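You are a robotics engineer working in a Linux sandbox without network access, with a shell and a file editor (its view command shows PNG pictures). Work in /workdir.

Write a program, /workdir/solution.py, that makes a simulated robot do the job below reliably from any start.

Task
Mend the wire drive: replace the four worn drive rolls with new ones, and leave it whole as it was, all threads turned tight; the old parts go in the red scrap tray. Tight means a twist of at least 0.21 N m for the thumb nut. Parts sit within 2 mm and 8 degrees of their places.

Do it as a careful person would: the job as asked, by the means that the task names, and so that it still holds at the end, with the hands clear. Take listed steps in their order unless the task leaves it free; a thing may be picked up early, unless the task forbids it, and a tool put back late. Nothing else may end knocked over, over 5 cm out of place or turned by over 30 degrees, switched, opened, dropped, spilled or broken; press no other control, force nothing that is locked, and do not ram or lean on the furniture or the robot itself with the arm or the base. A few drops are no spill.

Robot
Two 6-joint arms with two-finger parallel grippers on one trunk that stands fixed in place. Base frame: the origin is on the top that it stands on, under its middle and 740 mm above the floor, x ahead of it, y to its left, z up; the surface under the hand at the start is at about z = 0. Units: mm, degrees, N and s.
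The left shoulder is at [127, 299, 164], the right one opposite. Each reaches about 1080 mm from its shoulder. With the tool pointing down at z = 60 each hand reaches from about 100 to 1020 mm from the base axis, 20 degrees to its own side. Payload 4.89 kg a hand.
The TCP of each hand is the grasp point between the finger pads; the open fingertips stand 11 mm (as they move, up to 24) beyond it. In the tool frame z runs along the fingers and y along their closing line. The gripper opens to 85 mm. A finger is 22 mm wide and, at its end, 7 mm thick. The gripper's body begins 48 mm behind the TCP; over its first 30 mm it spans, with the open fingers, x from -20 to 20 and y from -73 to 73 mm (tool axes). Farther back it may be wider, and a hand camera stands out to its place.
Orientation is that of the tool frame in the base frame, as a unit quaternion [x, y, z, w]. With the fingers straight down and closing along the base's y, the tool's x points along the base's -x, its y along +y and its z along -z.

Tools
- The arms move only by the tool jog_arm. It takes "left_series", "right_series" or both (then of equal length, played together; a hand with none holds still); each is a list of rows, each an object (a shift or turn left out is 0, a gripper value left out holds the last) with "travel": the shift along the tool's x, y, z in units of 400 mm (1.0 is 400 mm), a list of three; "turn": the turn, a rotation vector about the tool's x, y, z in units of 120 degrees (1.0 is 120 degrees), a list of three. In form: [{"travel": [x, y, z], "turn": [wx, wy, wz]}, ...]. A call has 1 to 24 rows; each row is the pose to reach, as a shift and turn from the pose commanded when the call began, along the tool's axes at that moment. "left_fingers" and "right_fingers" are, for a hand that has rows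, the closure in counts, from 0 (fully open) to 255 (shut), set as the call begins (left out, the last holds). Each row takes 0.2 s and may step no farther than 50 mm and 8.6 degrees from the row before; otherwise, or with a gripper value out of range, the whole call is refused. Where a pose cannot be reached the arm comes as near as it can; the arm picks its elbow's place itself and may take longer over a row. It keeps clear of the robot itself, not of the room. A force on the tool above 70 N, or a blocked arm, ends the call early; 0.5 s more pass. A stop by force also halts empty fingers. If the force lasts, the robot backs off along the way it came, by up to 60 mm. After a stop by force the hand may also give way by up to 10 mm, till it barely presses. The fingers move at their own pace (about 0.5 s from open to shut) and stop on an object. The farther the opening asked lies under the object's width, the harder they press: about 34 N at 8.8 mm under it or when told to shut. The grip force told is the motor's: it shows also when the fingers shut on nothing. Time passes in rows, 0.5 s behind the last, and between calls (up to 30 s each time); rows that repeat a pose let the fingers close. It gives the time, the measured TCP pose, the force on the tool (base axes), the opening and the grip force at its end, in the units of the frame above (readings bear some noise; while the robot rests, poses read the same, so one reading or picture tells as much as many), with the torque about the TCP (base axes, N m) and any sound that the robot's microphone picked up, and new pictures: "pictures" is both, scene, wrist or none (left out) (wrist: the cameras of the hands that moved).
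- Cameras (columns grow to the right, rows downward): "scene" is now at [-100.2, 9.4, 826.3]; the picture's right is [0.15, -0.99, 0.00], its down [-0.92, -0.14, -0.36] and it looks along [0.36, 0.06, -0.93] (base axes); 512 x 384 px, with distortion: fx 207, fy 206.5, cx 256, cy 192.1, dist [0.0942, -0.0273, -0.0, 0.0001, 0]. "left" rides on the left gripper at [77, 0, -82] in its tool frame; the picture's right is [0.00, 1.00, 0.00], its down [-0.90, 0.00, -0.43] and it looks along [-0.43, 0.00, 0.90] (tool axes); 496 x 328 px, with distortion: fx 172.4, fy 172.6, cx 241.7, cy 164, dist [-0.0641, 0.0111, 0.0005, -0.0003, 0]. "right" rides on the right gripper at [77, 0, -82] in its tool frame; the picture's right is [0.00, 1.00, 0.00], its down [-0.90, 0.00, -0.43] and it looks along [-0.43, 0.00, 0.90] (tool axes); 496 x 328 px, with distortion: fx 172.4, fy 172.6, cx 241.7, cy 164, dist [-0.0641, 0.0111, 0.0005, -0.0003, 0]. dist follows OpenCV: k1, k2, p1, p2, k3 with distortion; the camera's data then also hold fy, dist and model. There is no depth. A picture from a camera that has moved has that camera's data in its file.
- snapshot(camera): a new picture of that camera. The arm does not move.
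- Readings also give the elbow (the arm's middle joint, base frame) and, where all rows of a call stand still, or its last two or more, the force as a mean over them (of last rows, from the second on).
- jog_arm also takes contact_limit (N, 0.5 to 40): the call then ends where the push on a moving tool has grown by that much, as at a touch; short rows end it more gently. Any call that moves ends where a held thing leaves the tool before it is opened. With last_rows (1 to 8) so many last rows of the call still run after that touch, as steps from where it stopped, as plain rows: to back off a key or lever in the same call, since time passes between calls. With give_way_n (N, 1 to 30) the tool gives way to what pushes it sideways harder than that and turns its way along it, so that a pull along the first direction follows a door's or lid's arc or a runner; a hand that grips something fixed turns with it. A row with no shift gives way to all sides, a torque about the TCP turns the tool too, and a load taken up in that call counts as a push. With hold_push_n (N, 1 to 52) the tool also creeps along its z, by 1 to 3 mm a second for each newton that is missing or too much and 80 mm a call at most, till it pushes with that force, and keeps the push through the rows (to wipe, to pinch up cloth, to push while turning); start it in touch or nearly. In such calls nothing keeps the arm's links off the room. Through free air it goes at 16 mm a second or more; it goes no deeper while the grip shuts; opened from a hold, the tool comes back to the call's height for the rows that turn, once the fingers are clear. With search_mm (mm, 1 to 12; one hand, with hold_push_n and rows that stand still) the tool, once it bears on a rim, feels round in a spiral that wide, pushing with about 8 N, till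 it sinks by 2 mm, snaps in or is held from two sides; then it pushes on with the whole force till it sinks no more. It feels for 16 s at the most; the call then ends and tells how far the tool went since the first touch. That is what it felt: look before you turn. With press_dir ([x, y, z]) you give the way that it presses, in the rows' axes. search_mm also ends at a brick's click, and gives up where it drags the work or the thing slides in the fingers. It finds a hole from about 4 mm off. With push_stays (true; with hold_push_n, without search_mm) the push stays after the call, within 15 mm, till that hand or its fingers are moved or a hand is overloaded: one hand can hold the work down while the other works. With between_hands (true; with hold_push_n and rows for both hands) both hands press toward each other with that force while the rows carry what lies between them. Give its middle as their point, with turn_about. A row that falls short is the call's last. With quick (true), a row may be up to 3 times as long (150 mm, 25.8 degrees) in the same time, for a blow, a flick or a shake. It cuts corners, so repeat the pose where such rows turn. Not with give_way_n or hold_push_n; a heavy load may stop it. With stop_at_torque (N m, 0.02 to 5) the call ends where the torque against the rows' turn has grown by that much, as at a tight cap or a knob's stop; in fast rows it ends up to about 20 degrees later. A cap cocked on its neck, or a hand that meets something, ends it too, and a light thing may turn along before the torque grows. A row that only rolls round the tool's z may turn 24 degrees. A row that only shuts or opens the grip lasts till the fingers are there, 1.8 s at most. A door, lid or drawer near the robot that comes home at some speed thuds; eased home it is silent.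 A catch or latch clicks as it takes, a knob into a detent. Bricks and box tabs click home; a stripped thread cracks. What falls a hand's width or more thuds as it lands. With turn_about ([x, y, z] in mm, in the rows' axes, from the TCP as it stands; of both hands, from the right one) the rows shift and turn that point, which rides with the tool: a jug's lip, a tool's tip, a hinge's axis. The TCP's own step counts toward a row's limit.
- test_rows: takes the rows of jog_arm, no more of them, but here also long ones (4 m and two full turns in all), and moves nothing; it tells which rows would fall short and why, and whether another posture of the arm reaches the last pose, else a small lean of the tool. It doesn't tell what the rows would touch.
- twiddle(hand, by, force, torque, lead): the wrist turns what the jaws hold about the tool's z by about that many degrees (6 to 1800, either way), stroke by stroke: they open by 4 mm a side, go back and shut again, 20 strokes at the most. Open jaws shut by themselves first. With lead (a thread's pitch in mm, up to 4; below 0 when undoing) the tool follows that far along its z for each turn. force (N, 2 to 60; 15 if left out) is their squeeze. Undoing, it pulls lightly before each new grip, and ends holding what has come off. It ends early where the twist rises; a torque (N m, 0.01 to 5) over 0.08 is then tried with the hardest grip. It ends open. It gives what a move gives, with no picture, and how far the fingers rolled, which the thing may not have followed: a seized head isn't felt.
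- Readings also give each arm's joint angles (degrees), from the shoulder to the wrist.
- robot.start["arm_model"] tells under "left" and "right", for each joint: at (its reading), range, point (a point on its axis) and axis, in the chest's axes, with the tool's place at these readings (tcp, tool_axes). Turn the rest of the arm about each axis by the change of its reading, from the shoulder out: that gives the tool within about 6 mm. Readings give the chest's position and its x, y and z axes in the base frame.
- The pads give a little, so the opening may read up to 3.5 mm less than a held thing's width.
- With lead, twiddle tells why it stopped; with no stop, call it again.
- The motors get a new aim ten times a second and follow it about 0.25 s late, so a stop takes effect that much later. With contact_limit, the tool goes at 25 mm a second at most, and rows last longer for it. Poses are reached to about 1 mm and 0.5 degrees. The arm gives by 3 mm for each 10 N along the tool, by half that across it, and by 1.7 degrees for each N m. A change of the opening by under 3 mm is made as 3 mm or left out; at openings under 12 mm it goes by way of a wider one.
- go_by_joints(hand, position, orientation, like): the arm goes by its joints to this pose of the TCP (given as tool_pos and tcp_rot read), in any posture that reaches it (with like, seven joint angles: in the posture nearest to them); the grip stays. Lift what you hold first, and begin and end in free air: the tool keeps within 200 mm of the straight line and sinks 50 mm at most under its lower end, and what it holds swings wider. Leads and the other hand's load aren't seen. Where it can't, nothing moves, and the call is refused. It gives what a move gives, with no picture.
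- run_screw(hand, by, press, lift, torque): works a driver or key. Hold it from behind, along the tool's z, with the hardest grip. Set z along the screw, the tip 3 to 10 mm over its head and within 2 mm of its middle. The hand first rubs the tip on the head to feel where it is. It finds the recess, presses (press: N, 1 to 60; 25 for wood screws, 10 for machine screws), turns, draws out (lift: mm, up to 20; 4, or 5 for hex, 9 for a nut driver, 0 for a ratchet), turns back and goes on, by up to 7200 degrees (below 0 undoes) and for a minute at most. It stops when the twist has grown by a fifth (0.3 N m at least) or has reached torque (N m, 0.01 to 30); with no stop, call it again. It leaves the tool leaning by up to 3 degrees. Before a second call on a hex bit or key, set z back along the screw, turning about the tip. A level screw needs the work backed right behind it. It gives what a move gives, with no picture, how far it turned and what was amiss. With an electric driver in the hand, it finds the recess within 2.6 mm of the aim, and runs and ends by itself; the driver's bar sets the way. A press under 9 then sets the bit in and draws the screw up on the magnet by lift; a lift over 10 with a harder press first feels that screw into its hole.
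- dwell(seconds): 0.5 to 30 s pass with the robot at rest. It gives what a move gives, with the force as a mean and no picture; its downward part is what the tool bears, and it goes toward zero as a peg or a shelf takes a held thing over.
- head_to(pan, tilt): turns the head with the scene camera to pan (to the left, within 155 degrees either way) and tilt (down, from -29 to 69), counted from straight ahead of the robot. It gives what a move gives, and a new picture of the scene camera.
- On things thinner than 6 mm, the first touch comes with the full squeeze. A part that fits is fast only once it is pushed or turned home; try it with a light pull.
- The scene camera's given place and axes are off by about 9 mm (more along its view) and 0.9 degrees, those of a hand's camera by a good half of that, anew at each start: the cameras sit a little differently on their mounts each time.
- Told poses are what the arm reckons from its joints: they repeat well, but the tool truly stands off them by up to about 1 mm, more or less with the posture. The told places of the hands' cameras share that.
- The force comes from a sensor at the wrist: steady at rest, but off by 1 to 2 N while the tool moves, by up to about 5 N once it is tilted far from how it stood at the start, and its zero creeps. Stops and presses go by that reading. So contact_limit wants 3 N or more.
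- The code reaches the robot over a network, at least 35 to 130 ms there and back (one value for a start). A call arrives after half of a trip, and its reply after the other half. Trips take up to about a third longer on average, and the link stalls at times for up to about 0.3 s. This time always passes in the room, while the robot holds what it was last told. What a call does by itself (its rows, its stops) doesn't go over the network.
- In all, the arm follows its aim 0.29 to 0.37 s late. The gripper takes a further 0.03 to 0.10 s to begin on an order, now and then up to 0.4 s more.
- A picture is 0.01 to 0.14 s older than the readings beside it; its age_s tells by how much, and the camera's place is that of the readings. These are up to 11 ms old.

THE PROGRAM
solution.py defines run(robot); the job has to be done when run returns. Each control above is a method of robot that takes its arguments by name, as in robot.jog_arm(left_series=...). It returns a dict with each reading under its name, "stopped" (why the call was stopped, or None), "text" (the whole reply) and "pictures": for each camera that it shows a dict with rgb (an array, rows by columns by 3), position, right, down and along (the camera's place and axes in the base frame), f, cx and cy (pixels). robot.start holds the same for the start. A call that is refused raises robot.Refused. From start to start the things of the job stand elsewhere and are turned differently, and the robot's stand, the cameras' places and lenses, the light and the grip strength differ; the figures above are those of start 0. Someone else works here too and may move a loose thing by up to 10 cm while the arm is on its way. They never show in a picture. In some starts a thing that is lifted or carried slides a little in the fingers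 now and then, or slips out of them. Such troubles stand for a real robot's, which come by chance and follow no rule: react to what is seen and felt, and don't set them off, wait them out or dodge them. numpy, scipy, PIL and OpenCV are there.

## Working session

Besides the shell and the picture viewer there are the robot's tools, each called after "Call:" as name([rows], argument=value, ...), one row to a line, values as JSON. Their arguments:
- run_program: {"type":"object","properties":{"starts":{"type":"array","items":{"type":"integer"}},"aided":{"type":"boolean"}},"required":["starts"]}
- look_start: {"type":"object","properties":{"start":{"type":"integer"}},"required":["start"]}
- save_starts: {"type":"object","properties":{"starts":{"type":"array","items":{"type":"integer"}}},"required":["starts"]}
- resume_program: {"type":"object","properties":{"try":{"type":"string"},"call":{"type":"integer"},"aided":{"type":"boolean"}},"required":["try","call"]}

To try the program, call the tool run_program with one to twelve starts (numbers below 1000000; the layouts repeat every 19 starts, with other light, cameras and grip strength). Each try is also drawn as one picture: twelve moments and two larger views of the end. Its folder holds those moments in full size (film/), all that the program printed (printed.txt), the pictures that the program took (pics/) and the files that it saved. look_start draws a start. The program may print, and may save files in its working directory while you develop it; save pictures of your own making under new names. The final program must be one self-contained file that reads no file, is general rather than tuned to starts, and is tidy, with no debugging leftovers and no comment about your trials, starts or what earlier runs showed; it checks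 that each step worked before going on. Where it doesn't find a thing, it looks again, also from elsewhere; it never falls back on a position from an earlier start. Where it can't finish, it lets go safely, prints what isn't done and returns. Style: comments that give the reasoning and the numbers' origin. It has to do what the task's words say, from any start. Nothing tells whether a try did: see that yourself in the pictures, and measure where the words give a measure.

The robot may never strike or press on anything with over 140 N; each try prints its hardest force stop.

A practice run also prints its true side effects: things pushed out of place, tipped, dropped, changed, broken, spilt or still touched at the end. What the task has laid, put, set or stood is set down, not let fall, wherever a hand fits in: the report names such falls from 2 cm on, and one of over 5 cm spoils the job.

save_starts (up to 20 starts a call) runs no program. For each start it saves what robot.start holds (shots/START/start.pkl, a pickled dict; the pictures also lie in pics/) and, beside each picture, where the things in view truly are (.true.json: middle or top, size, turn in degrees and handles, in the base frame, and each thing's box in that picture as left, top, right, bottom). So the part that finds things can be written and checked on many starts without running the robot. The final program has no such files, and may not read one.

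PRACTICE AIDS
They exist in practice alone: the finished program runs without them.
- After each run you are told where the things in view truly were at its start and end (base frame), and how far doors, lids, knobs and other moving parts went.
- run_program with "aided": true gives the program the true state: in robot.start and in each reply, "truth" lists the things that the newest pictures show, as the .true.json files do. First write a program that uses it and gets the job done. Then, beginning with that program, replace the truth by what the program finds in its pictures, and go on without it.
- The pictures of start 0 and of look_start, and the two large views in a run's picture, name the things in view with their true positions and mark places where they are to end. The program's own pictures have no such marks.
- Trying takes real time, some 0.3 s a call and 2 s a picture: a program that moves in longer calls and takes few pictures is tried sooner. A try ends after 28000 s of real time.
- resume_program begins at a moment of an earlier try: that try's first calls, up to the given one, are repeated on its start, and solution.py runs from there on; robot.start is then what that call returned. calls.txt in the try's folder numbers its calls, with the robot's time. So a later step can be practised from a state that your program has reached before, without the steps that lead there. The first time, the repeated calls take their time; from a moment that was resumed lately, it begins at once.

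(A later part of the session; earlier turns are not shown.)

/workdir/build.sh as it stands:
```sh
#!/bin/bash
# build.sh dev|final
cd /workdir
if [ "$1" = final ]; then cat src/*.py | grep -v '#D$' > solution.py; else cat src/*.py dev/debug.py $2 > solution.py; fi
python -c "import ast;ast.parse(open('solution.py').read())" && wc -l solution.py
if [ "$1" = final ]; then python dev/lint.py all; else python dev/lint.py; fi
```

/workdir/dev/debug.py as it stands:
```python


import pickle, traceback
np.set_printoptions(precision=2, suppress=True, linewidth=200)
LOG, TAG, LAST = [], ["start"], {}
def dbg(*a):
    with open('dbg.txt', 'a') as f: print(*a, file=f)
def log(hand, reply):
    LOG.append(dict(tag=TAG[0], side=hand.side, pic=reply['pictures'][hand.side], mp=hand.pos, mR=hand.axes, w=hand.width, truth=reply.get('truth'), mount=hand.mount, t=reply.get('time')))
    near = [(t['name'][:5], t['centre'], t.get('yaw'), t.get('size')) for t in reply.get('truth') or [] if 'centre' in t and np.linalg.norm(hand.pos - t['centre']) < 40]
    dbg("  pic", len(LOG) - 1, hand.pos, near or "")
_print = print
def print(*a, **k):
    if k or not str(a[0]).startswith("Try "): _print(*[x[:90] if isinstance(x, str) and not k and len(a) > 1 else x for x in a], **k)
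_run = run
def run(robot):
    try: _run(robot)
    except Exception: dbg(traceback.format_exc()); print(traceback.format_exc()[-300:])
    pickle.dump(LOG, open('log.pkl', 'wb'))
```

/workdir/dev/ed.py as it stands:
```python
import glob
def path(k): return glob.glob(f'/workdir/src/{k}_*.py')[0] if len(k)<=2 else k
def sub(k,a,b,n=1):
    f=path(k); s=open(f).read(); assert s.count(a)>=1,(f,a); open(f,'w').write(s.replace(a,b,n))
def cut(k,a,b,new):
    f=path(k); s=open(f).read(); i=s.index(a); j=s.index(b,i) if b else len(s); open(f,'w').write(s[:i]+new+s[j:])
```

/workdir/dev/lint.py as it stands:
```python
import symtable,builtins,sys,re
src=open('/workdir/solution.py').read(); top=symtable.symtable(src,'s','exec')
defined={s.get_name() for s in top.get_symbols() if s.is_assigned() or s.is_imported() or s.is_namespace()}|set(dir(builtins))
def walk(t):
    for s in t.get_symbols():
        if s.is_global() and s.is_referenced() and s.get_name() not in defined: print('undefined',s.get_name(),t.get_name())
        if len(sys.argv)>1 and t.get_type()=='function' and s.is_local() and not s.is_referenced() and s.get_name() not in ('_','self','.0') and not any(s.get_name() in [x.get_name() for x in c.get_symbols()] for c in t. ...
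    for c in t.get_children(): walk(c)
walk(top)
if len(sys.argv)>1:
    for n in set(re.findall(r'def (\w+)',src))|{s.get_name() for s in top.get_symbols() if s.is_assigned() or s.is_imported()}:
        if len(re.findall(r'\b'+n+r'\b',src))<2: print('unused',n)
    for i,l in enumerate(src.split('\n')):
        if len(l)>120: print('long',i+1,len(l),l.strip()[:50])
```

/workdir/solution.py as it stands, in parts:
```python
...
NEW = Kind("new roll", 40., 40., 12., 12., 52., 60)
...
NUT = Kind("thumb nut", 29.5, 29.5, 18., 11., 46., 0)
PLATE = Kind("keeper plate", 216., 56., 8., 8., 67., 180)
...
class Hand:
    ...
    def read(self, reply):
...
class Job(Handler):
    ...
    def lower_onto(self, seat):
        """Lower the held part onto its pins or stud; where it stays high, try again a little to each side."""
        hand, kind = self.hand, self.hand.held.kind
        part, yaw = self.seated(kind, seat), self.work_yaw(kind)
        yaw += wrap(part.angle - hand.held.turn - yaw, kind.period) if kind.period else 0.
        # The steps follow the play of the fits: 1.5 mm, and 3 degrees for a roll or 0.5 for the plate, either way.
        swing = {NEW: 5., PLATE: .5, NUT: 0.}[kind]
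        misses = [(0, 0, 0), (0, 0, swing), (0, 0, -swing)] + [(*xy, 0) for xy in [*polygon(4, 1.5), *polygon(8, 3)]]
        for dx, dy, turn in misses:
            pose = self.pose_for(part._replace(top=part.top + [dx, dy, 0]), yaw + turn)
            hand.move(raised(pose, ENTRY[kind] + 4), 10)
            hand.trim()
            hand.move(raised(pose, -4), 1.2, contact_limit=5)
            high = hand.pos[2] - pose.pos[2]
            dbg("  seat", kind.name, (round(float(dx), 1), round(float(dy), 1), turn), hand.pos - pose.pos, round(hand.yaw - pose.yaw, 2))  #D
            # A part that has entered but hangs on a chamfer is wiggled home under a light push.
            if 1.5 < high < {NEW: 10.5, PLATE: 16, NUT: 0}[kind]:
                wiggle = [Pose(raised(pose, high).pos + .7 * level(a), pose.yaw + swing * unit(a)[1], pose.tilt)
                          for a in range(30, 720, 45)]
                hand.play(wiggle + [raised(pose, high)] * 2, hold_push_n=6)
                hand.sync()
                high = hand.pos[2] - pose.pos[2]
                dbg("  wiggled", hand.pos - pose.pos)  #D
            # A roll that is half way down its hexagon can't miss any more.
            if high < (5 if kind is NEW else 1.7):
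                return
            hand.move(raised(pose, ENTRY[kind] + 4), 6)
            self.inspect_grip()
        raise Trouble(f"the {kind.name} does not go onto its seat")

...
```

Call:
run_program(starts=[86,92,95,96,97,98,99,100,101,102,103,104])

```text
start 86: the program ran to its end; ended at 1203 s after 441 calls; force stops 0; side effects: none; picture: runs/035_start86/film.png
truly, at the start (base frame, mm): new drive roll middle [199.0, 80.0, 6.0], turned -41.0 degrees; new drive roll middle [96.0, 251.0, 6.0], turned -46.0 degrees; new drive roll middle [323.0, 367.0, 6.0], turned 45.0 degrees; new drive roll middle [462.0, 157.0, 6.0], turned -119.0 degrees; keeper plate middle [300.0, 70.0, 91.0], turned -90.0 degrees; thumb nut middle [300.0, 162.0, 104.0], turned -90.0 degrees; thumb nut middle [300.0, -22.0, 104.0], turned -90.0 degrees; worn drive roll middle [279.0, 108.0, 80.0], turned -90.0 degrees; worn drive roll middle [279.0, 32.0, 80.0], turned -90.0 degrees; worn drive roll middle [320.0, 108.0, 80.0], turned -90.0 degrees; worn drive roll middle [320.0, 32.0, 80.0], turned -90.0 degrees; red scrap tray top [282.0, -153.0, 4.0], turned -82.0 degrees; leaflet middle [615.0, 118.0, 133.0], turned -93.0 degrees; corner block middle [482.0, -355.0, 22.0], turned -90.0 degrees; corner block middle [377.0, -355.0, 22.0], turned -90.0 degrees; red scrap tray middle [282.0, -153.0, 15.0], turned -82.0 degrees
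truly, at the end (base frame, mm): new drive roll middle [321.0, 108.0, 80.0], turned -29.0 degrees; new drive roll middle [320.0, 32.0, 80.0], turned -28.0 degrees; new drive roll middle [280.0, 32.0, 80.0], turned 29.0 degrees; new drive roll middle [280.0, 108.0, 80.0], turned -94.0 degrees; keeper plate middle [300.0, 70.0, 91.0], turned -90.0 degrees; thumb nut middle [300.0, 162.0, 104.0], turned -92.0 degrees; thumb nut middle [300.0, -22.0, 104.0], turned -31.0 degrees; worn drive roll middle [246.0, -130.0, 10.0], turned -170.0 degrees; worn drive roll middle [310.0, -119.0, 10.0], turned -170.0 degrees; worn drive roll middle [257.0, -185.0, 10.0], turned -170.0 degrees; worn drive roll middle [319.0, -174.0, 10.0], turned -170.0 degrees; red scrap tray top [282.0, -153.0, 4.0], turned -82.0 degrees; red scrap tray middle [282.0, -153.0, 15.0], turned -82.0 degrees
Done.

start 92: the program ran to its end; ended at 1251 s after 442 calls; force stops 0; side effects: none; picture: runs/035_start92/film.png
truly, at the start (base frame, mm): new drive roll middle [435.0, 352.0, 6.0], turned -33.0 degrees; new drive roll middle [271.0, 245.0, 6.0], turned -165.0 degrees; new drive roll middle [382.0, 210.0, 6.0], turned 175.0 degrees; new drive roll middle [192.0, 241.0, 6.0], turned -36.0 degrees; keeper plate middle [300.0, 20.0, 91.0], turned -90.0 degrees; thumb nut middle [300.0, 112.0, 104.0], turned -90.0 degrees; thumb nut middle [300.0, -72.0, 104.0], turned -90.0 degrees; worn drive roll middle [279.0, 58.0, 80.0], turned -90.0 degrees; worn drive roll middle [279.0, -18.0, 80.0], turned -90.0 degrees; worn drive roll middle [320.0, 58.0, 80.0], turned -90.0 degrees; worn drive roll middle [320.0, -18.0, 80.0], turned -90.0 degrees; red scrap tray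 top [197.0, -208.0, 4.0], turned -65.0 degrees; leaflet middle [604.0, 28.0, 133.0], turned -91.0 degrees; corner block middle [482.0, -405.0, 22.0], turned -90.0 degrees; corner block middle [377.0, -405.0, 22.0], turned -90.0 degrees
truly, at the end (base frame, mm): new drive roll middle [279.0, -18.0, 80.0], turned -34.0 degrees; new drive roll middle [280.0, 58.0, 80.0], turned -150.0 degrees; new drive roll middle [321.0, 58.0, 80.0], turned 150.0 degrees; new drive roll middle [321.0, -18.0, 80.0], turned -30.0 degrees; keeper plate middle [300.0, 20.0, 91.0], turned -90.0 degrees; thumb nut middle [300.0, 112.0, 104.0], turned 119.0 degrees; thumb nut middle [300.0, -72.0, 104.0], turned -21.0 degrees; worn drive roll middle [156.0, -197.0, 10.0], turned -159.0 degrees; worn drive roll middle [213.0, -169.0, 10.0], turned -155.0 degrees; worn drive roll middle [181.0, -250.0, 10.0], turned -155.0 degrees; worn drive roll middle [237.0, -220.0, 10.0], turned -155.0 degrees; red scrap tray top [197.0, -208.0, 4.0], turned -65.0 degrees; leaflet middle [604.0, 28.0, 133.0], turned -91.0 degrees
Done.

start 95: the program ran to its end; ended at 1314 s after 525 calls; force stops 0; side effects: none; picture: runs/035_start95/film.png
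truly, at the start (base frame, mm): new drive roll middle [197.0, 342.0, 6.0], turned -4.0 degrees; new drive roll middle [107.0, 124.0, 6.0], turned -97.0 degrees; new drive roll middle [297.0, 377.0, 6.0], turned -66.0 degrees; new drive roll middle [141.0, 250.0, 6.0], turned -27.0 degrees; keeper plate middle [250.0, 120.0, 91.0], turned -90.0 degrees; thumb nut middle [250.0, 212.0, 104.0], turned -90.0 degrees; thumb nut middle [250.0, 28.0, 104.0], turned -90.0 degrees; worn drive roll middle [229.0, 158.0, 80.0], turned -90.0 degrees; worn drive roll middle [229.0, 82.0, 80.0], turned -90.0 degrees; worn drive roll middle [270.0, 158.0, 80.0], turned -90.0 degrees; worn drive roll middle [270.0, 82.0, 80.0], turned -90.0 degrees; red scrap tray top [183.0, -111.0, 4.0], turned -93.0 degrees; leaflet middle [516.0, 205.0, 133.0], turned -95.0 degrees; red scrap tray middle [183.0, -111.0, 15.0], turned -93.0 degrees
truly, at the end (base frame, mm): new drive roll middle [271.0, 82.0, 80.0], turned 30.0 degrees; new drive roll middle [230.0, 158.0, 80.0], turned -93.0 degrees; new drive roll middle [229.0, 82.0, 80.0], turned -89.0 degrees; new drive roll middle [271.0, 158.0, 80.0], turned -31.0 degrees; keeper plate middle [250.0, 120.0, 91.0], turned -90.0 degrees; thumb nut middle [250.0, 212.0, 104.0], turned -136.0 degrees; thumb nut middle [250.0, 28.0, 104.0], turned -29.0 degrees; worn drive roll middle [211.0, -142.0, 10.0], turned -5.0 degrees; worn drive roll middle [149.0, -136.0, 10.0], turned -5.0 degrees; worn drive roll middle [217.0, -86.0, 10.0], turned -5.0 degrees; worn drive roll middle [152.0, -80.0, 10.0], turned -5.0 degrees; red scrap tray top [183.0, -111.0, 4.0], turned -93.0 degrees; stop pin middle [240.0, -274.0, 30.0], turned 90.0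 degrees; red scrap tray middle [183.0, -111.0, 15.0], turned -93.0 degrees; corner block middle [327.0, -305.0, 22.0], turned -90.0 degrees
Done.

start 96: the program ran to its end; ended at 1284 s after 483 calls; force stops 0; side effects: none; picture: runs/035_start96/film.png
truly, at the start (base frame, mm): new drive roll middle [275.0, 242.0, 6.0], turned 112.0 degrees; new drive roll middle [108.0, 80.0, 6.0], turned 176.0 degrees; new drive roll middle [197.0, 337.0, 6.0], turned 61.0 degrees; new drive roll middle [370.0, 340.0, 6.0], turned 108.0 degrees; keeper plate middle [250.0, 70.0, 91.0], turned -90.0 degrees; thumb nut middle [250.0, 162.0, 104.0], turned -90.0 degrees; thumb nut middle [250.0, -22.0, 104.0], turned -90.0 degrees; worn drive roll middle [229.0, 108.0, 80.0], turned -90.0 degrees; worn drive roll middle [229.0, 32.0, 80.0], turned -90.0 degrees; worn drive roll middle [270.0, 108.0, 80.0], turned -90.0 degrees; worn drive roll middle [270.0, 32.0, 80.0], turned -90.0 degrees; red scrap tray top [199.0, -157.0, 4.0], turned -56.0 degrees; leaflet middle [553.0, 18.0, 133.0], turned -98.0 degrees; red scrap tray middle [199.0, -157.0, 15.0], turned -56.0 degrees
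truly, at the end (base frame, mm): new drive roll middle [271.0, 108.0, 80.0], turned -150.0 degrees; new drive roll middle [230.0, 108.0, 80.0], turned 151.0 degrees; new drive roll middle [271.0, 32.0, 80.0], turned 150.0 degrees; new drive roll middle [230.0, 32.0, 80.0], turned 150.0 degrees; keeper plate middle [250.0, 70.0, 91.0], turned -90.0 degrees; thumb nut middle [250.0, 162.0, 104.0], turned -85.0 degrees; thumb nut middle [250.0, -22.0, 104.0], turned -28.0 degrees; worn drive roll middle [155.0, -154.0, 10.0], turned -145.0 degrees; worn drive roll middle [207.0, -117.0, 10.0], turned -145.0 degrees; worn drive roll middle [189.0, -197.0, 10.0], turned -145.0 degrees; worn drive roll middle [239.0, -162.0, 10.0], turned -145.0 degrees; red scrap tray top [199.0, -157.0, 4.0], turned -56.0 degrees; leaflet middle [553.0, 18.0, 133.0], turned -98.0 degrees; red scrap tray middle [199.0, -157.0, 15.0], turned -56.0 degrees
Done.

start 97: the program ran to its end; ended at 1192 s after 438 calls; force stops 0; side effects: none; picture: runs/035_start97/film.png
truly, at the start (base frame, mm): new drive roll middle [198.0, 262.0, 6.0], turned -127.0 degrees; new drive roll middle [450.0, 327.0, 6.0], turned 68.0 degrees; new drive roll middle [286.0, 304.0, 6.0], turned -165.0 degrees; new drive roll middle [178.0, 159.0, 6.0], turned 89.0 degrees; keeper plate middle [300.0, 70.0, 91.0], turned -90.0 degrees; thumb nut middle [300.0, 162.0, 104.0], turned -90.0 degrees; thumb nut middle [300.0, -22.0, 104.0], turned -90.0 degrees; worn drive roll middle [279.0, 108.0, 80.0], turned -90.0 degrees; worn drive roll middle [279.0, 32.0, 80.0], turned -90.0 degrees; worn drive roll middle [320.0, 108.0, 80.0], turned -90.0 degrees; worn drive roll middle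 [320.0, 32.0, 80.0], turned -90.0 degrees; red scrap tray top [307.0, -184.0, 4.0], turned -109.0 degrees; leaflet middle [563.0, 4.0, 133.0], turned -85.0 degrees; corner block middle [482.0, -355.0, 22.0], turned -90.0 degrees; red scrap tray middle [307.0, -184.0, 15.0], turned -109.0 degrees; corner block middle [377.0, -355.0, 22.0], turned -90.0 degrees
truly, at the end (base frame, mm): new drive roll middle [280.0, 108.0, 80.0], turned -150.0 degrees; new drive roll middle [280.0, 32.0, 80.0], turned 92.0 degrees; new drive roll middle [321.0, 32.0, 80.0], turned -149.0 degrees; new drive roll middle [320.0, 108.0, 80.0], turned 90.0 degrees; keeper plate middle [300.0, 70.0, 91.0], turned -90.0 degrees; thumb nut middle [300.0, 162.0, 104.0], turned -91.0 degrees; thumb nut middle [300.0, -22.0, 104.0], turned -33.0 degrees; worn drive roll middle [328.0, -221.0, 10.0], turned -20.0 degrees; worn drive roll middle [268.0, -200.0, 10.0], turned -20.0 degrees; worn drive roll middle [347.0, -169.0, 10.0], turned -20.0 degrees; worn drive roll middle [287.0, -148.0, 10.0], turned -20.0 degrees; red scrap tray top [307.0, -184.0, 4.0], turned -109.0 degrees; leaflet middle [563.0, 4.0, 133.0], turned -85.0 degrees; red scrap tray middle [307.0, -184.0, 15.0], turned -109.0 degrees
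Done.

start 98: the program ran to its end; ended at 1221 s after 460 calls; force stops 0; side effects: none; picture: runs/035_start98/film.png
truly, at the start (base frame, mm): new drive roll middle [321.0, 291.0, 6.0], turned 99.0 degrees; new drive roll middle [161.0, 69.0, 6.0], turned -85.0 degrees; new drive roll middle [387.0, 348.0, 6.0], turned -67.0 degrees; new drive roll middle [119.0, 151.0, 6.0], turned -176.0 degrees; keeper plate middle [300.0, 70.0, 91.0], turned -90.0 degrees; thumb nut middle [300.0, 162.0, 104.0], turned -90.0 degrees; thumb nut middle [300.0, -22.0, 104.0], turned -90.0 degrees; worn drive roll middle [279.0, 108.0, 80.0], turned -90.0 degrees; worn drive roll middle [279.0, 32.0, 80.0], turned -90.0 degrees; worn drive roll middle [320.0, 108.0, 80.0], turned -90.0 degrees; worn drive roll middle [320.0, 32.0, 80.0], turned -90.0 degrees; red scrap tray top [232.0, -152.0, 4.0], turned -90.0 degrees; leaflet middle [563.0, 123.0, 133.0], turned -79.0 degrees
truly, at the end (base frame, mm): new drive roll middle [321.0, 32.0, 80.0], turned 91.0 degrees; new drive roll middle [321.0, 108.0, 80.0], turned -89.0 degrees; new drive roll middle [280.0, 32.0, 80.0], turned -30.0 degrees; new drive roll middle [280.0, 108.0, 80.0], turned -150.0 degrees; keeper plate middle [300.0, 70.0, 91.0], turned -90.0 degrees; thumb nut middle [300.0, 162.0, 104.0], turned -92.0 degrees; thumb nut middle [300.0, -22.0, 104.0], turned -77.0 degrees; worn drive roll middle [201.0, -123.0, 10.0], turned -180.0 degrees; worn drive roll middle [264.0, -124.0, 10.0], turned 180.0 degrees; worn drive roll middle [201.0, -179.0, 10.0], turned 180.0 degrees; worn drive roll middle [265.0, -180.0, 10.0], turned -180.0 degrees; red scrap tray top [232.0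, -152.0, 4.0], turned -90.0 degrees; red scrap tray middle [232.0, -152.0, 15.0], turned -90.0 degrees; leaflet middle [563.0, 123.0, 133.0], turned -79.0 degrees
Done.

start 99: the program ran to its end; ended at 1225 s after 438 calls; force stops 0; side effects: none; picture: runs/035_start99/film.png
truly, at the start (base frame, mm): new drive roll middle [197.0, -86.0, 6.0], turned 125.0 degrees; new drive roll middle [147.0, 252.0, 6.0], turned -21.0 degrees; new drive roll middle [285.0, 220.0, 6.0], turned 169.0 degrees; new drive roll middle [135.0, -14.0, 6.0], turned 65.0 degrees; keeper plate middle [300.0, -30.0, 91.0], turned -90.0 degrees; thumb nut middle [300.0, 62.0, 104.0], turned -90.0 degrees; thumb nut middle [300.0, -122.0, 104.0], turned -90.0 degrees; worn drive roll middle [279.0, 8.0, 80.0], turned -90.0 degrees; worn drive roll middle [280.0, -68.0, 80.0], turned -90.0 degrees; red scrap tray top [341.0, -280.0, 4.0], turned -76.0 degrees; leaflet middle [584.0, -109.0, 133.0], turned -92.0 degrees; corner block middle [482.0, -455.0, 22.0], turned -90.0 degrees; corner block middle [482.0, -560.0, 22.0], turned -90.0 degrees; corner block middle [377.0, -455.0, 22.0], turned -90.0 degrees; red scrap tray middle [341.0, -280.0, 15.0], turned -76.0 degrees
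truly, at the end (base frame, mm): new drive roll middle [321.0, 8.0, 80.0], turned 150.0 degrees; new drive roll middle [280.0, -68.0, 80.0], turned -28.0 degrees; new drive roll middle [321.0, -68.0, 80.0], turned 149.0 degrees; new drive roll middle [279.0, 8.0, 80.0], turned 32.0 degrees; keeper plate middle [300.0, -30.0, 91.0], turned -90.0 degrees; thumb nut middle [300.0, 62.0, 104.0], turned -137.0 degrees; thumb nut middle [300.0, -122.0, 104.0], turned -19.0 degrees; worn drive roll middle [302.0, -260.0, 10.0], turned -165.0 degrees; worn drive roll middle [364.0, -243.0, 10.0], turned -165.0 degrees; worn drive roll middle [317.0, -314.0, 10.0], turned -165.0 degrees; worn drive roll middle [378.0, -297.0, 10.0], turned -165.0 degrees; red scrap tray top [341.0, -280.0, 4.0], turned -76.0 degrees; leaflet middle [584.0, -109.0, 133.0], turned -92.0 degrees; red scrap tray middle [341.0, -280.0, 15.0], turned -76.0 degrees
Done.

start 100: the program ran to its end; ended at 1312 s after 532 calls; force stops 0; side effects: none; picture: runs/035_start100/film.png
truly, at the start (base frame, mm): new drive roll middle [215.0, -38.0, 6.0], turned -71.0 degrees; new drive roll middle [402.0, 153.0, 6.0], turned 111.0 degrees; new drive roll middle [156.0, 224.0, 6.0], turned -99.0 degrees; new drive roll middle [178.0, 82.0, 6.0], turned 82.0 degrees; keeper plate middle [300.0, -30.0, 91.0], turned -90.0 degrees; thumb nut middle [300.0, 62.0, 104.0], turned -90.0 degrees; thumb nut middle [300.0, -122.0, 104.0], turned -90.0 degrees; worn drive roll middle [279.0, 8.0, 80.0], turned -90.0 degrees; worn drive roll middle [280.0, -68.0, 80.0], turned -90.0 degrees; worn drive roll middle [320.0, 8.0, 80.0], turned -90.0 degrees; worn drive roll middle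 [321.0, -68.0, 80.0], turned -90.0 degrees; red scrap tray top [279.0, -289.0, 4.0], turned -98.0 degrees; corner block middle [482.0, -455.0, 22.0], turned -90.0 degrees; leaflet middle [577.0, -138.0, 133.0], turned -93.0 degrees; corner block middle [377.0, -455.0, 22.0], turned -90.0 degrees; corner block middle [482.0, -560.0, 22.0], turned -90.0 degrees
truly, at the end (base frame, mm): new drive roll middle [321.0, 8.0, 80.0], turned -90.0 degrees; new drive roll middle [321.0, -68.0, 80.0], turned 90.0 degrees; new drive roll middle [280.0, -68.0, 80.0], turned -90.0 degrees; new drive roll middle [280.0, 8.0, 80.0], turned 89.0 degrees; keeper plate middle [300.0, -30.0, 91.0], turned -90.0 degrees; thumb nut middle [300.0, 62.0, 104.0], turned -136.0 degrees; thumb nut middle [300.0, -122.0, 104.0], turned 158.0 degrees; worn drive roll middle [244.0, -312.0, 10.0], turned 170.0 degrees; worn drive roll middle [307.0, -322.0, 10.0], turned -10.0 degrees; worn drive roll middle [253.0, -256.0, 10.0], turned 170.0 degrees; worn drive roll middle [317.0, -266.0, 10.0], turned -25.0 degrees; red scrap tray top [279.0, -289.0, 4.0], turned -98.0 degrees; leaflet middle [577.0, -138.0, 133.0], turned -93.0 degrees
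Done.

start 101: the program ran to its end; ended at 1369 s after 550 calls; force stops 0; side effects: none; picture: runs/035_start101/film.png
truly, at the start (base frame, mm): new drive roll middle [295.0, 447.0, 6.0], turned 170.0 degrees; new drive roll middle [490.0, 385.0, 6.0], turned -150.0 degrees; new drive roll middle [335.0, 303.0, 6.0], turned -90.0 degrees; new drive roll middle [129.0, 166.0, 6.0], turned -122.0 degrees; keeper plate middle [300.0, 120.0, 91.0], turned -90.0 degrees; thumb nut middle [300.0, 212.0, 104.0], turned -90.0 degrees; thumb nut middle [300.0, 28.0, 104.0], turned -90.0 degrees; worn drive roll middle [279.0, 158.0, 80.0], turned -90.0 degrees; worn drive roll middle [279.0, 82.0, 80.0], turned -90.0 degrees; worn drive roll middle [320.0, 158.0, 80.0], turned -90.0 degrees; worn drive roll middle [320.0, 82.0, 80.0], turned -90.0 degrees; red scrap tray top [254.0, -96.0, 4.0], turned -78.0 degrees; leaflet middle [528.0, 110.0, 133.0], turned -87.0 degrees; red scrap tray middle [254.0, -96.0, 15.0], turned -78.0 degrees
truly, at the end (base frame, mm): new drive roll middle [320.0, 82.0, 80.0], turned -91.0 degrees; new drive roll middle [279.0, 82.0, 80.0], turned -89.0 degrees; new drive roll middle [321.0, 158.0, 80.0], turned -89.0 degrees; new drive roll middle [280.0, 158.0, 80.0], turned -91.0 degrees; keeper plate middle [300.0, 120.0, 91.0], turned -90.0 degrees; thumb nut middle [300.0, 212.0, 104.0], turned -138.0 degrees; thumb nut middle [300.0, 28.0, 104.0], turned -85.0 degrees; worn drive roll middle [217.0, -76.0, 10.0], turned -165.0 degrees; worn drive roll middle [279.0, -60.0, 10.0], turned -165.0 degrees; worn drive roll middle [226.0, -129.0, 10.0], turned -170.0 degrees; worn drive roll middle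 [293.0, -115.0, 10.0], turned -165.0 degrees; red scrap tray top [254.0, -97.0, 4.0], turned -78.0 degrees; leaflet middle [528.0, 110.0, 133.0], turned -87.0 degrees; red scrap tray middle [254.0, -97.0, 15.0], turned -78.0 degrees; stop pin middle [290.0, -274.0, 30.0], turned 90.0 degrees; corner block middle [377.0, -305.0, 22.0], turned -90.0 degrees
Done.

start 102: the program ran to its end; ended at 1205 s after 474 calls; force stops 0; side effects: none; picture: runs/035_start102/film.png
truly, at the start (base frame, mm): new drive roll middle [329.0, 203.0, 6.0], turned -1.0 degrees; new drive roll middle [436.0, 142.0, 6.0], turned 179.0 degrees; new drive roll middle [446.0, 71.0, 6.0], turned -146.0 degrees; new drive roll middle [107.0, 39.0, 6.0], turned -125.0 degrees; keeper plate middle [300.0, -30.0, 91.0], turned -90.0 degrees; thumb nut middle [300.0, 62.0, 104.0], turned -90.0 degrees; thumb nut middle [300.0, -122.0, 104.0], turned -90.0 degrees; worn drive roll middle [279.0, 8.0, 80.0], turned -90.0 degrees; worn drive roll middle [279.0, -68.0, 80.0], turned -90.0 degrees; worn drive roll middle [320.0, 8.0, 80.0], turned -90.0 degrees; worn drive roll middle [320.0, -68.0, 80.0], turned -90.0 degrees; red scrap tray top [311.0, -261.0, 4.0], turned -116.0 degrees; leaflet middle [599.0, -71.0, 133.0], turned -94.0 degrees; corner block middle [482.0, -455.0, 22.0], turned -90.0 degrees; red scrap tray middle [311.0, -261.0, 15.0], turned -116.0 degrees; corner block middle [377.0, -455.0, 22.0], turned -90.0 degrees
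truly, at the end (base frame, mm): new drive roll middle [280.0, -68.0, 80.0], turned -28.0 degrees; new drive roll middle [321.0, -68.0, 80.0], turned 151.0 degrees; new drive roll middle [321.0, 8.0, 80.0], turned -150.0 degrees; new drive roll middle [280.0, 8.0, 80.0], turned -151.0 degrees; keeper plate middle [300.0, -30.0, 91.0], turned -90.0 degrees; thumb nut middle [300.0, 62.0, 104.0], turned -136.0 degrees; thumb nut middle [300.0, -122.0, 104.0], turned -27.0 degrees; worn drive roll middle [327.0, -301.0, 10.0], turned -25.0 degrees; worn drive roll middle [269.0, -274.0, 10.0], turned -25.0 degrees; worn drive roll middle [350.0, -250.0, 10.0], turned -25.0 degrees; worn drive roll middle [294.0, -221.0, 10.0], turned -25.0 degrees; red scrap tray top [311.0, -260.0, 4.0], turned -116.0 degrees; leaflet middle [599.0, -71.0, 133.0], turned -94.0 degrees; red scrap tray middle [311.0, -260.0, 15.0], turned -116.0 degrees
Done.

start 103: the program ran to its end; ended at 1297 s after 470 calls; force stops 0; side effects: none; picture: runs/035_start103/film.png
truly, at the start (base frame, mm): new drive roll middle [185.0, 72.0, 6.0], turned 50.0 degrees; new drive roll middle [385.0, 386.0, 6.0], turned -116.0 degrees; new drive roll middle [384.0, 301.0, 6.0], turned -105.0 degrees; new drive roll middle [146.0, 151.0, 6.0], turned -98.0 degrees; keeper plate middle [300.0, 120.0, 91.0], turned -90.0 degrees; thumb nut middle [300.0, 212.0, 104.0], turned -90.0 degrees; thumb nut middle [300.0, 28.0, 104.0], turned -90.0 degrees; worn drive roll middle [279.0, 158.0, 80.0], turned -90.0 degrees; worn drive roll middle [279.0, 82.0, 80.0], turned -90.0 degrees; worn drive roll middle [320.0, 158.0, 80.0], turned -90.0 degrees; worn drive roll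 middle [320.0, 82.0, 80.0], turned -90.0 degrees; red scrap tray top [302.0, -94.0, 4.0], turned -98.0 degrees; leaflet middle [571.0, 0.0, 133.0], turned -94.0 degrees; corner block middle [482.0, -305.0, 22.0], turned -90.0 degrees; red scrap tray middle [302.0, -94.0, 15.0], turned -98.0 degrees
truly, at the end (base frame, mm): new drive roll middle [280.0, 158.0, 80.0], turned 30.0 degrees; new drive roll middle [279.0, 82.0, 80.0], turned -89.0 degrees; new drive roll middle [320.0, 158.0, 80.0], turned -90.0 degrees; new drive roll middle [321.0, 82.0, 80.0], turned -89.0 degrees; keeper plate middle [300.0, 120.0, 91.0], turned -90.0 degrees; thumb nut middle [300.0, 212.0, 104.0], turned -78.0 degrees; thumb nut middle [300.0, 28.0, 104.0], turned -107.0 degrees; worn drive roll middle [327.0, -126.0, 10.0], turned -10.0 degrees; worn drive roll middle [265.0, -115.0, 10.0], turned -10.0 degrees; worn drive roll middle [337.0, -70.0, 10.0], turned -10.0 degrees; worn drive roll middle [275.0, -59.0, 10.0], turned -10.0 degrees; red scrap tray top [302.0, -94.0, 4.0], turned -98.0 degrees; leaflet middle [571.0, 0.0, 133.0], turned -94.0 degrees; red scrap tray middle [302.0, -94.0, 15.0], turned -98.0 degrees; stop pin middle [290.0, -274.0, 30.0], turned 90.0 degrees; corner block middle [377.0, -305.0, 22.0], turned -90.0 degrees
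Done.

start 104: the program ran to its end; ended at 1272 s after 461 calls; force stops 0; side effects: none; picture: runs/035_start104/film.png
truly, at the start (base frame, mm): new drive roll middle [326.0, 294.0, 6.0], turned -159.0 degrees; new drive roll middle [153.0, 317.0, 6.0], turned -37.0 degrees; new drive roll middle [335.0, 403.0, 6.0], turned 26.0 degrees; new drive roll middle [145.0, 124.0, 6.0], turned 68.0 degrees; keeper plate middle [250.0, 120.0, 91.0], turned -90.0 degrees; thumb nut middle [250.0, 212.0, 104.0], turned -90.0 degrees; thumb nut middle [250.0, 28.0, 104.0], turned -90.0 degrees; worn drive roll middle [229.0, 158.0, 80.0], turned -90.0 degrees; worn drive roll middle [229.0, 82.0, 80.0], turned -90.0 degrees; worn drive roll middle [270.0, 158.0, 80.0], turned -90.0 degrees; worn drive roll middle [270.0, 82.0, 80.0], turned -90.0 degrees; red scrap tray top [318.0, -131.0, 4.0], turned -88.0 degrees; leaflet middle [534.0, 115.0, 133.0], turned -89.0 degrees; red scrap tray middle [318.0, -131.0, 15.0], turned -88.0 degrees
truly, at the end (base frame, mm): new drive roll middle [230.0, 158.0, 80.0], turned -90.0 degrees; new drive roll middle [270.0, 82.0, 80.0], turned -30.0 degrees; new drive roll middle [229.0, 82.0, 80.0], turned -150.0 degrees; new drive roll middle [271.0, 158.0, 80.0], turned 91.0 degrees; keeper plate middle [250.0, 120.0, 91.0], turned -90.0 degrees; thumb nut middle [250.0, 212.0, 104.0], turned -84.0 degrees; thumb nut middle [250.0, 28.0, 104.0], turned -122.0 degrees; worn drive roll middle [287.0, -104.0, 10.0], turned -179.0 degrees; worn drive roll middle [351.0, -104.0, 10.0], turned 180.0 degrees; worn drive roll middle [286.0, -160.0, 10.0], turned -180.0 degrees; worn drive roll middle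 [350.0, -160.0, 10.0], turned -180.0 degrees; red scrap tray top [318.0, -131.0, 4.0], turned -88.0 degrees; red scrap tray middle [318.0, -131.0, 15.0], turned -88.0 degrees; leaflet middle [534.0, 115.0, 133.0], turned -89.0 degrees; stop pin middle [240.0, -274.0, 30.0], turned 90.0 degrees; corner block middle [327.0, -305.0, 22.0], turned -90.0 degrees
Done.
```

```bash
cd /workdir
./build.sh final | grep -v "unused local"; cp solution.py keep/final_035.py; grep "TROUBLE" runs/035_*/dbg.txt | sed 's/runs.035_start//;s/.dbg.txt:TROUBLE//;s/  */ /g' | cut -c1-140; echo; grep -h "seat keeper" runs/035_*/dbg.txt | sed 's/  */ /g' | cut -c20- | tr '\n' ';'; echo; grep -h "^  nut" runs/035_*/dbg.txt | awk '{printf "%s ",$2}'; echo; grep -h "seat thumb" runs/0{19,20,25,35}_*/dbg.txt | sed 's/.*(\(.*\)) \[\(.*\)\].*/\1 \2/' | awk '{printf "%.1f ",$NF}'
```

```text
1804 solution.py
100 the right arm stopped in row 4 (right hand): the held thing left the tool [208.6 -68.4 130.5] 603.5
101 the fingers did not close on the new roll [488.4 388.1 27.2] 783.2

(0.0, 0.0, 0) [0.36 0.27 0.47] -0.09;(0.0, 0.0, 0) [ 0.28 -0.1 0.25] 0.18;(0.0, 0.0, 0) [-0.31 0.47 1.03] 0.07;(0.0, 0.0, 0) [0.01 0.51 0.11] 0.13;(0.0, 0.0, 0) [ 0.13 -0.05 0.41] 0.1;(0.0, 0.0, 0) [ 0.3 -0.09 1. ] 0.0;(0.0, 0.0, 0) [-0.04 0.77 0.53] 0.02;(0.0, 0.0, 0) [-0.09 -0.1 -0.03] 0.12;(0.0, 0.0, 0) [-0.08 0.28 0.17] 0.17;(0.0, 0.0, 0) [0.58 0.43 1.1 ] 0.02;(0.0, 0.0, 0) [0.84 0.3 1.03] 0.02;(0.0, 0.0, 0) [-0.22 -0.26 0.05] 0.17;
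0.29 0.32 0.31 0.3 0.49 0.3 0.33 0.29 0.28 0.41 0.31 0.29 0.3 0.34 0.34 0.33 0.29 0.32 0.32 0.33 0.27 0.26 0.44 0.27 
0.1 -0.0 0.0 -0.0 -0.3 0.0 0.1 -0.1 1.8 -0.3 -0.1 -0.4 -0.1 0.2 0.1 -0.1 0.2 -0.1 -0.0 -0.6 -0.3 -0.2 -0.0 1.8 0.1 1.5 -0.4 -0.3 0.1 0.1 -0.0 -0.1 -0.5 -0.2 -0.3 -0.6 -0.3 -0.1 -0.2 -0.2 -0.2 0.1 -0.2 -0.0 -0.1 -0.3 -0.1 -0.2 0.2 -0.1 0.0 -0.2 -0.2 0.1 0.1 -0.6 -0.4 -0.1 -0.0 2.3 2.2 1.2 -0.2 0.1 -0.0 -0.1 -0.2 -0.1 -0.3 -0.3 -0.2 -0.0 2.0 0.1 0.1 0.6 0.0 0.1 -0.3 -0.0 2.4 1.2 -0.0 -0.0 -0.1 -0.1 -0.2 -0.2 -0.7 -0.2 -0.2 -0.4 
```

```bash
cd /workdir && for r in 019 020 025 035; do grep -h "seat keeper" runs/${r}_*/dbg.txt | sed 's/.*(\(.*\)) \[\(.*\)\].*/\1 \2/' | awk '{printf "%.1f ",$NF}'; echo; done; grep -h -A3 "seat keeper" runs/035_*/dbg.txt | grep "measure keeper" | sed 's/  */ /g' | cut -c22- | tr '\n' ';'; echo; grep -h -B1 "wiggled" runs/0*/dbg.txt | grep -A1 "seat keeper" | sed 's/  */ /g' | grep -v "^--" | tr '\n' ';' | cut -c1-1500; echo; grep -h "seat new" runs/0{25,35}_*/dbg.txt | sed 's/.*(\(.*\)) \[\(.*\)\].*/\1 \2/' | awk '{printf "%.0f\n",$NF}' | sort -n | uniq -c | tr '\n' ';'
```

```text
0.5 0.3 -0.0 0.7 0.1 0.3 -0.1 0.6 0.7 -0.1 
0.5 -0.3 1.0 0.2 0.0 0.3 -0.0 0.5 0.2 
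0.4 0.7 0.0 0.3 0.2 0.3 0.3 0.6 -0.1 0.7 -0.2 0.3 
0.5 0.2 1.0 0.1 0.4 1.0 0.5 -0.0 0.2 1.1 1.0 0.1 
 [300.47 -29.91 94.49 89.99 0.23] 0.56; [300.52 119.57 94.55 89.84 0.36] 0.54; [299.18 -30.46 95.44 90.43 0.39] 0.55; [299.65 120.78 95.01 90.05 0.46] 0.59; [250.59 120.29 94.87 89.92 0.03] 0.65; [299.63 70.5 94.96 90.21 -0.3 ] 0.61; [300.22 20.5 95.08 89.76 0.23] 0.57; [250.34 119.72 94.39 89.9 -0.41] 0.57; [250.33 70.32 94.94 90.28 -0.17] 0.69; [300.59 70.43 95.24 89.96 0.05] 0.77; [300.17 69.09 95.04 90.12 0.09] 0.64; [300.19 -29.67 95.14 90.43 0.5 ] 0.67;

      2 -0;     41 0;     42 1;      1 5;      1 8;      8 9;      1 10;      2 12;
```

```bash
cd /workdir && python - <<'E'
exec(open('dev/ed.py').read())
sub('g','''            # A roll that is half way down its hexagon can't miss any more.
            if high < (5 if kind is NEW else 1.7):
''','''            # A roll that is half way down its hexagon can't miss any more. The plate may catch on its pins, 3.5 mm
            # high, and a nut on its stud's chamfer, 2 mm high.
            if high < {NEW: 5, PLATE: 2.5, NUT: 1.1}[kind]:
''')
E
./build.sh final | grep -v "unused local"; cp solution.py keep/final_036.py; grep -n -i "start [0-9]\|trial\|earlier run\|debug\|TODO" solution.py
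```

```text
1805 solution.py
```

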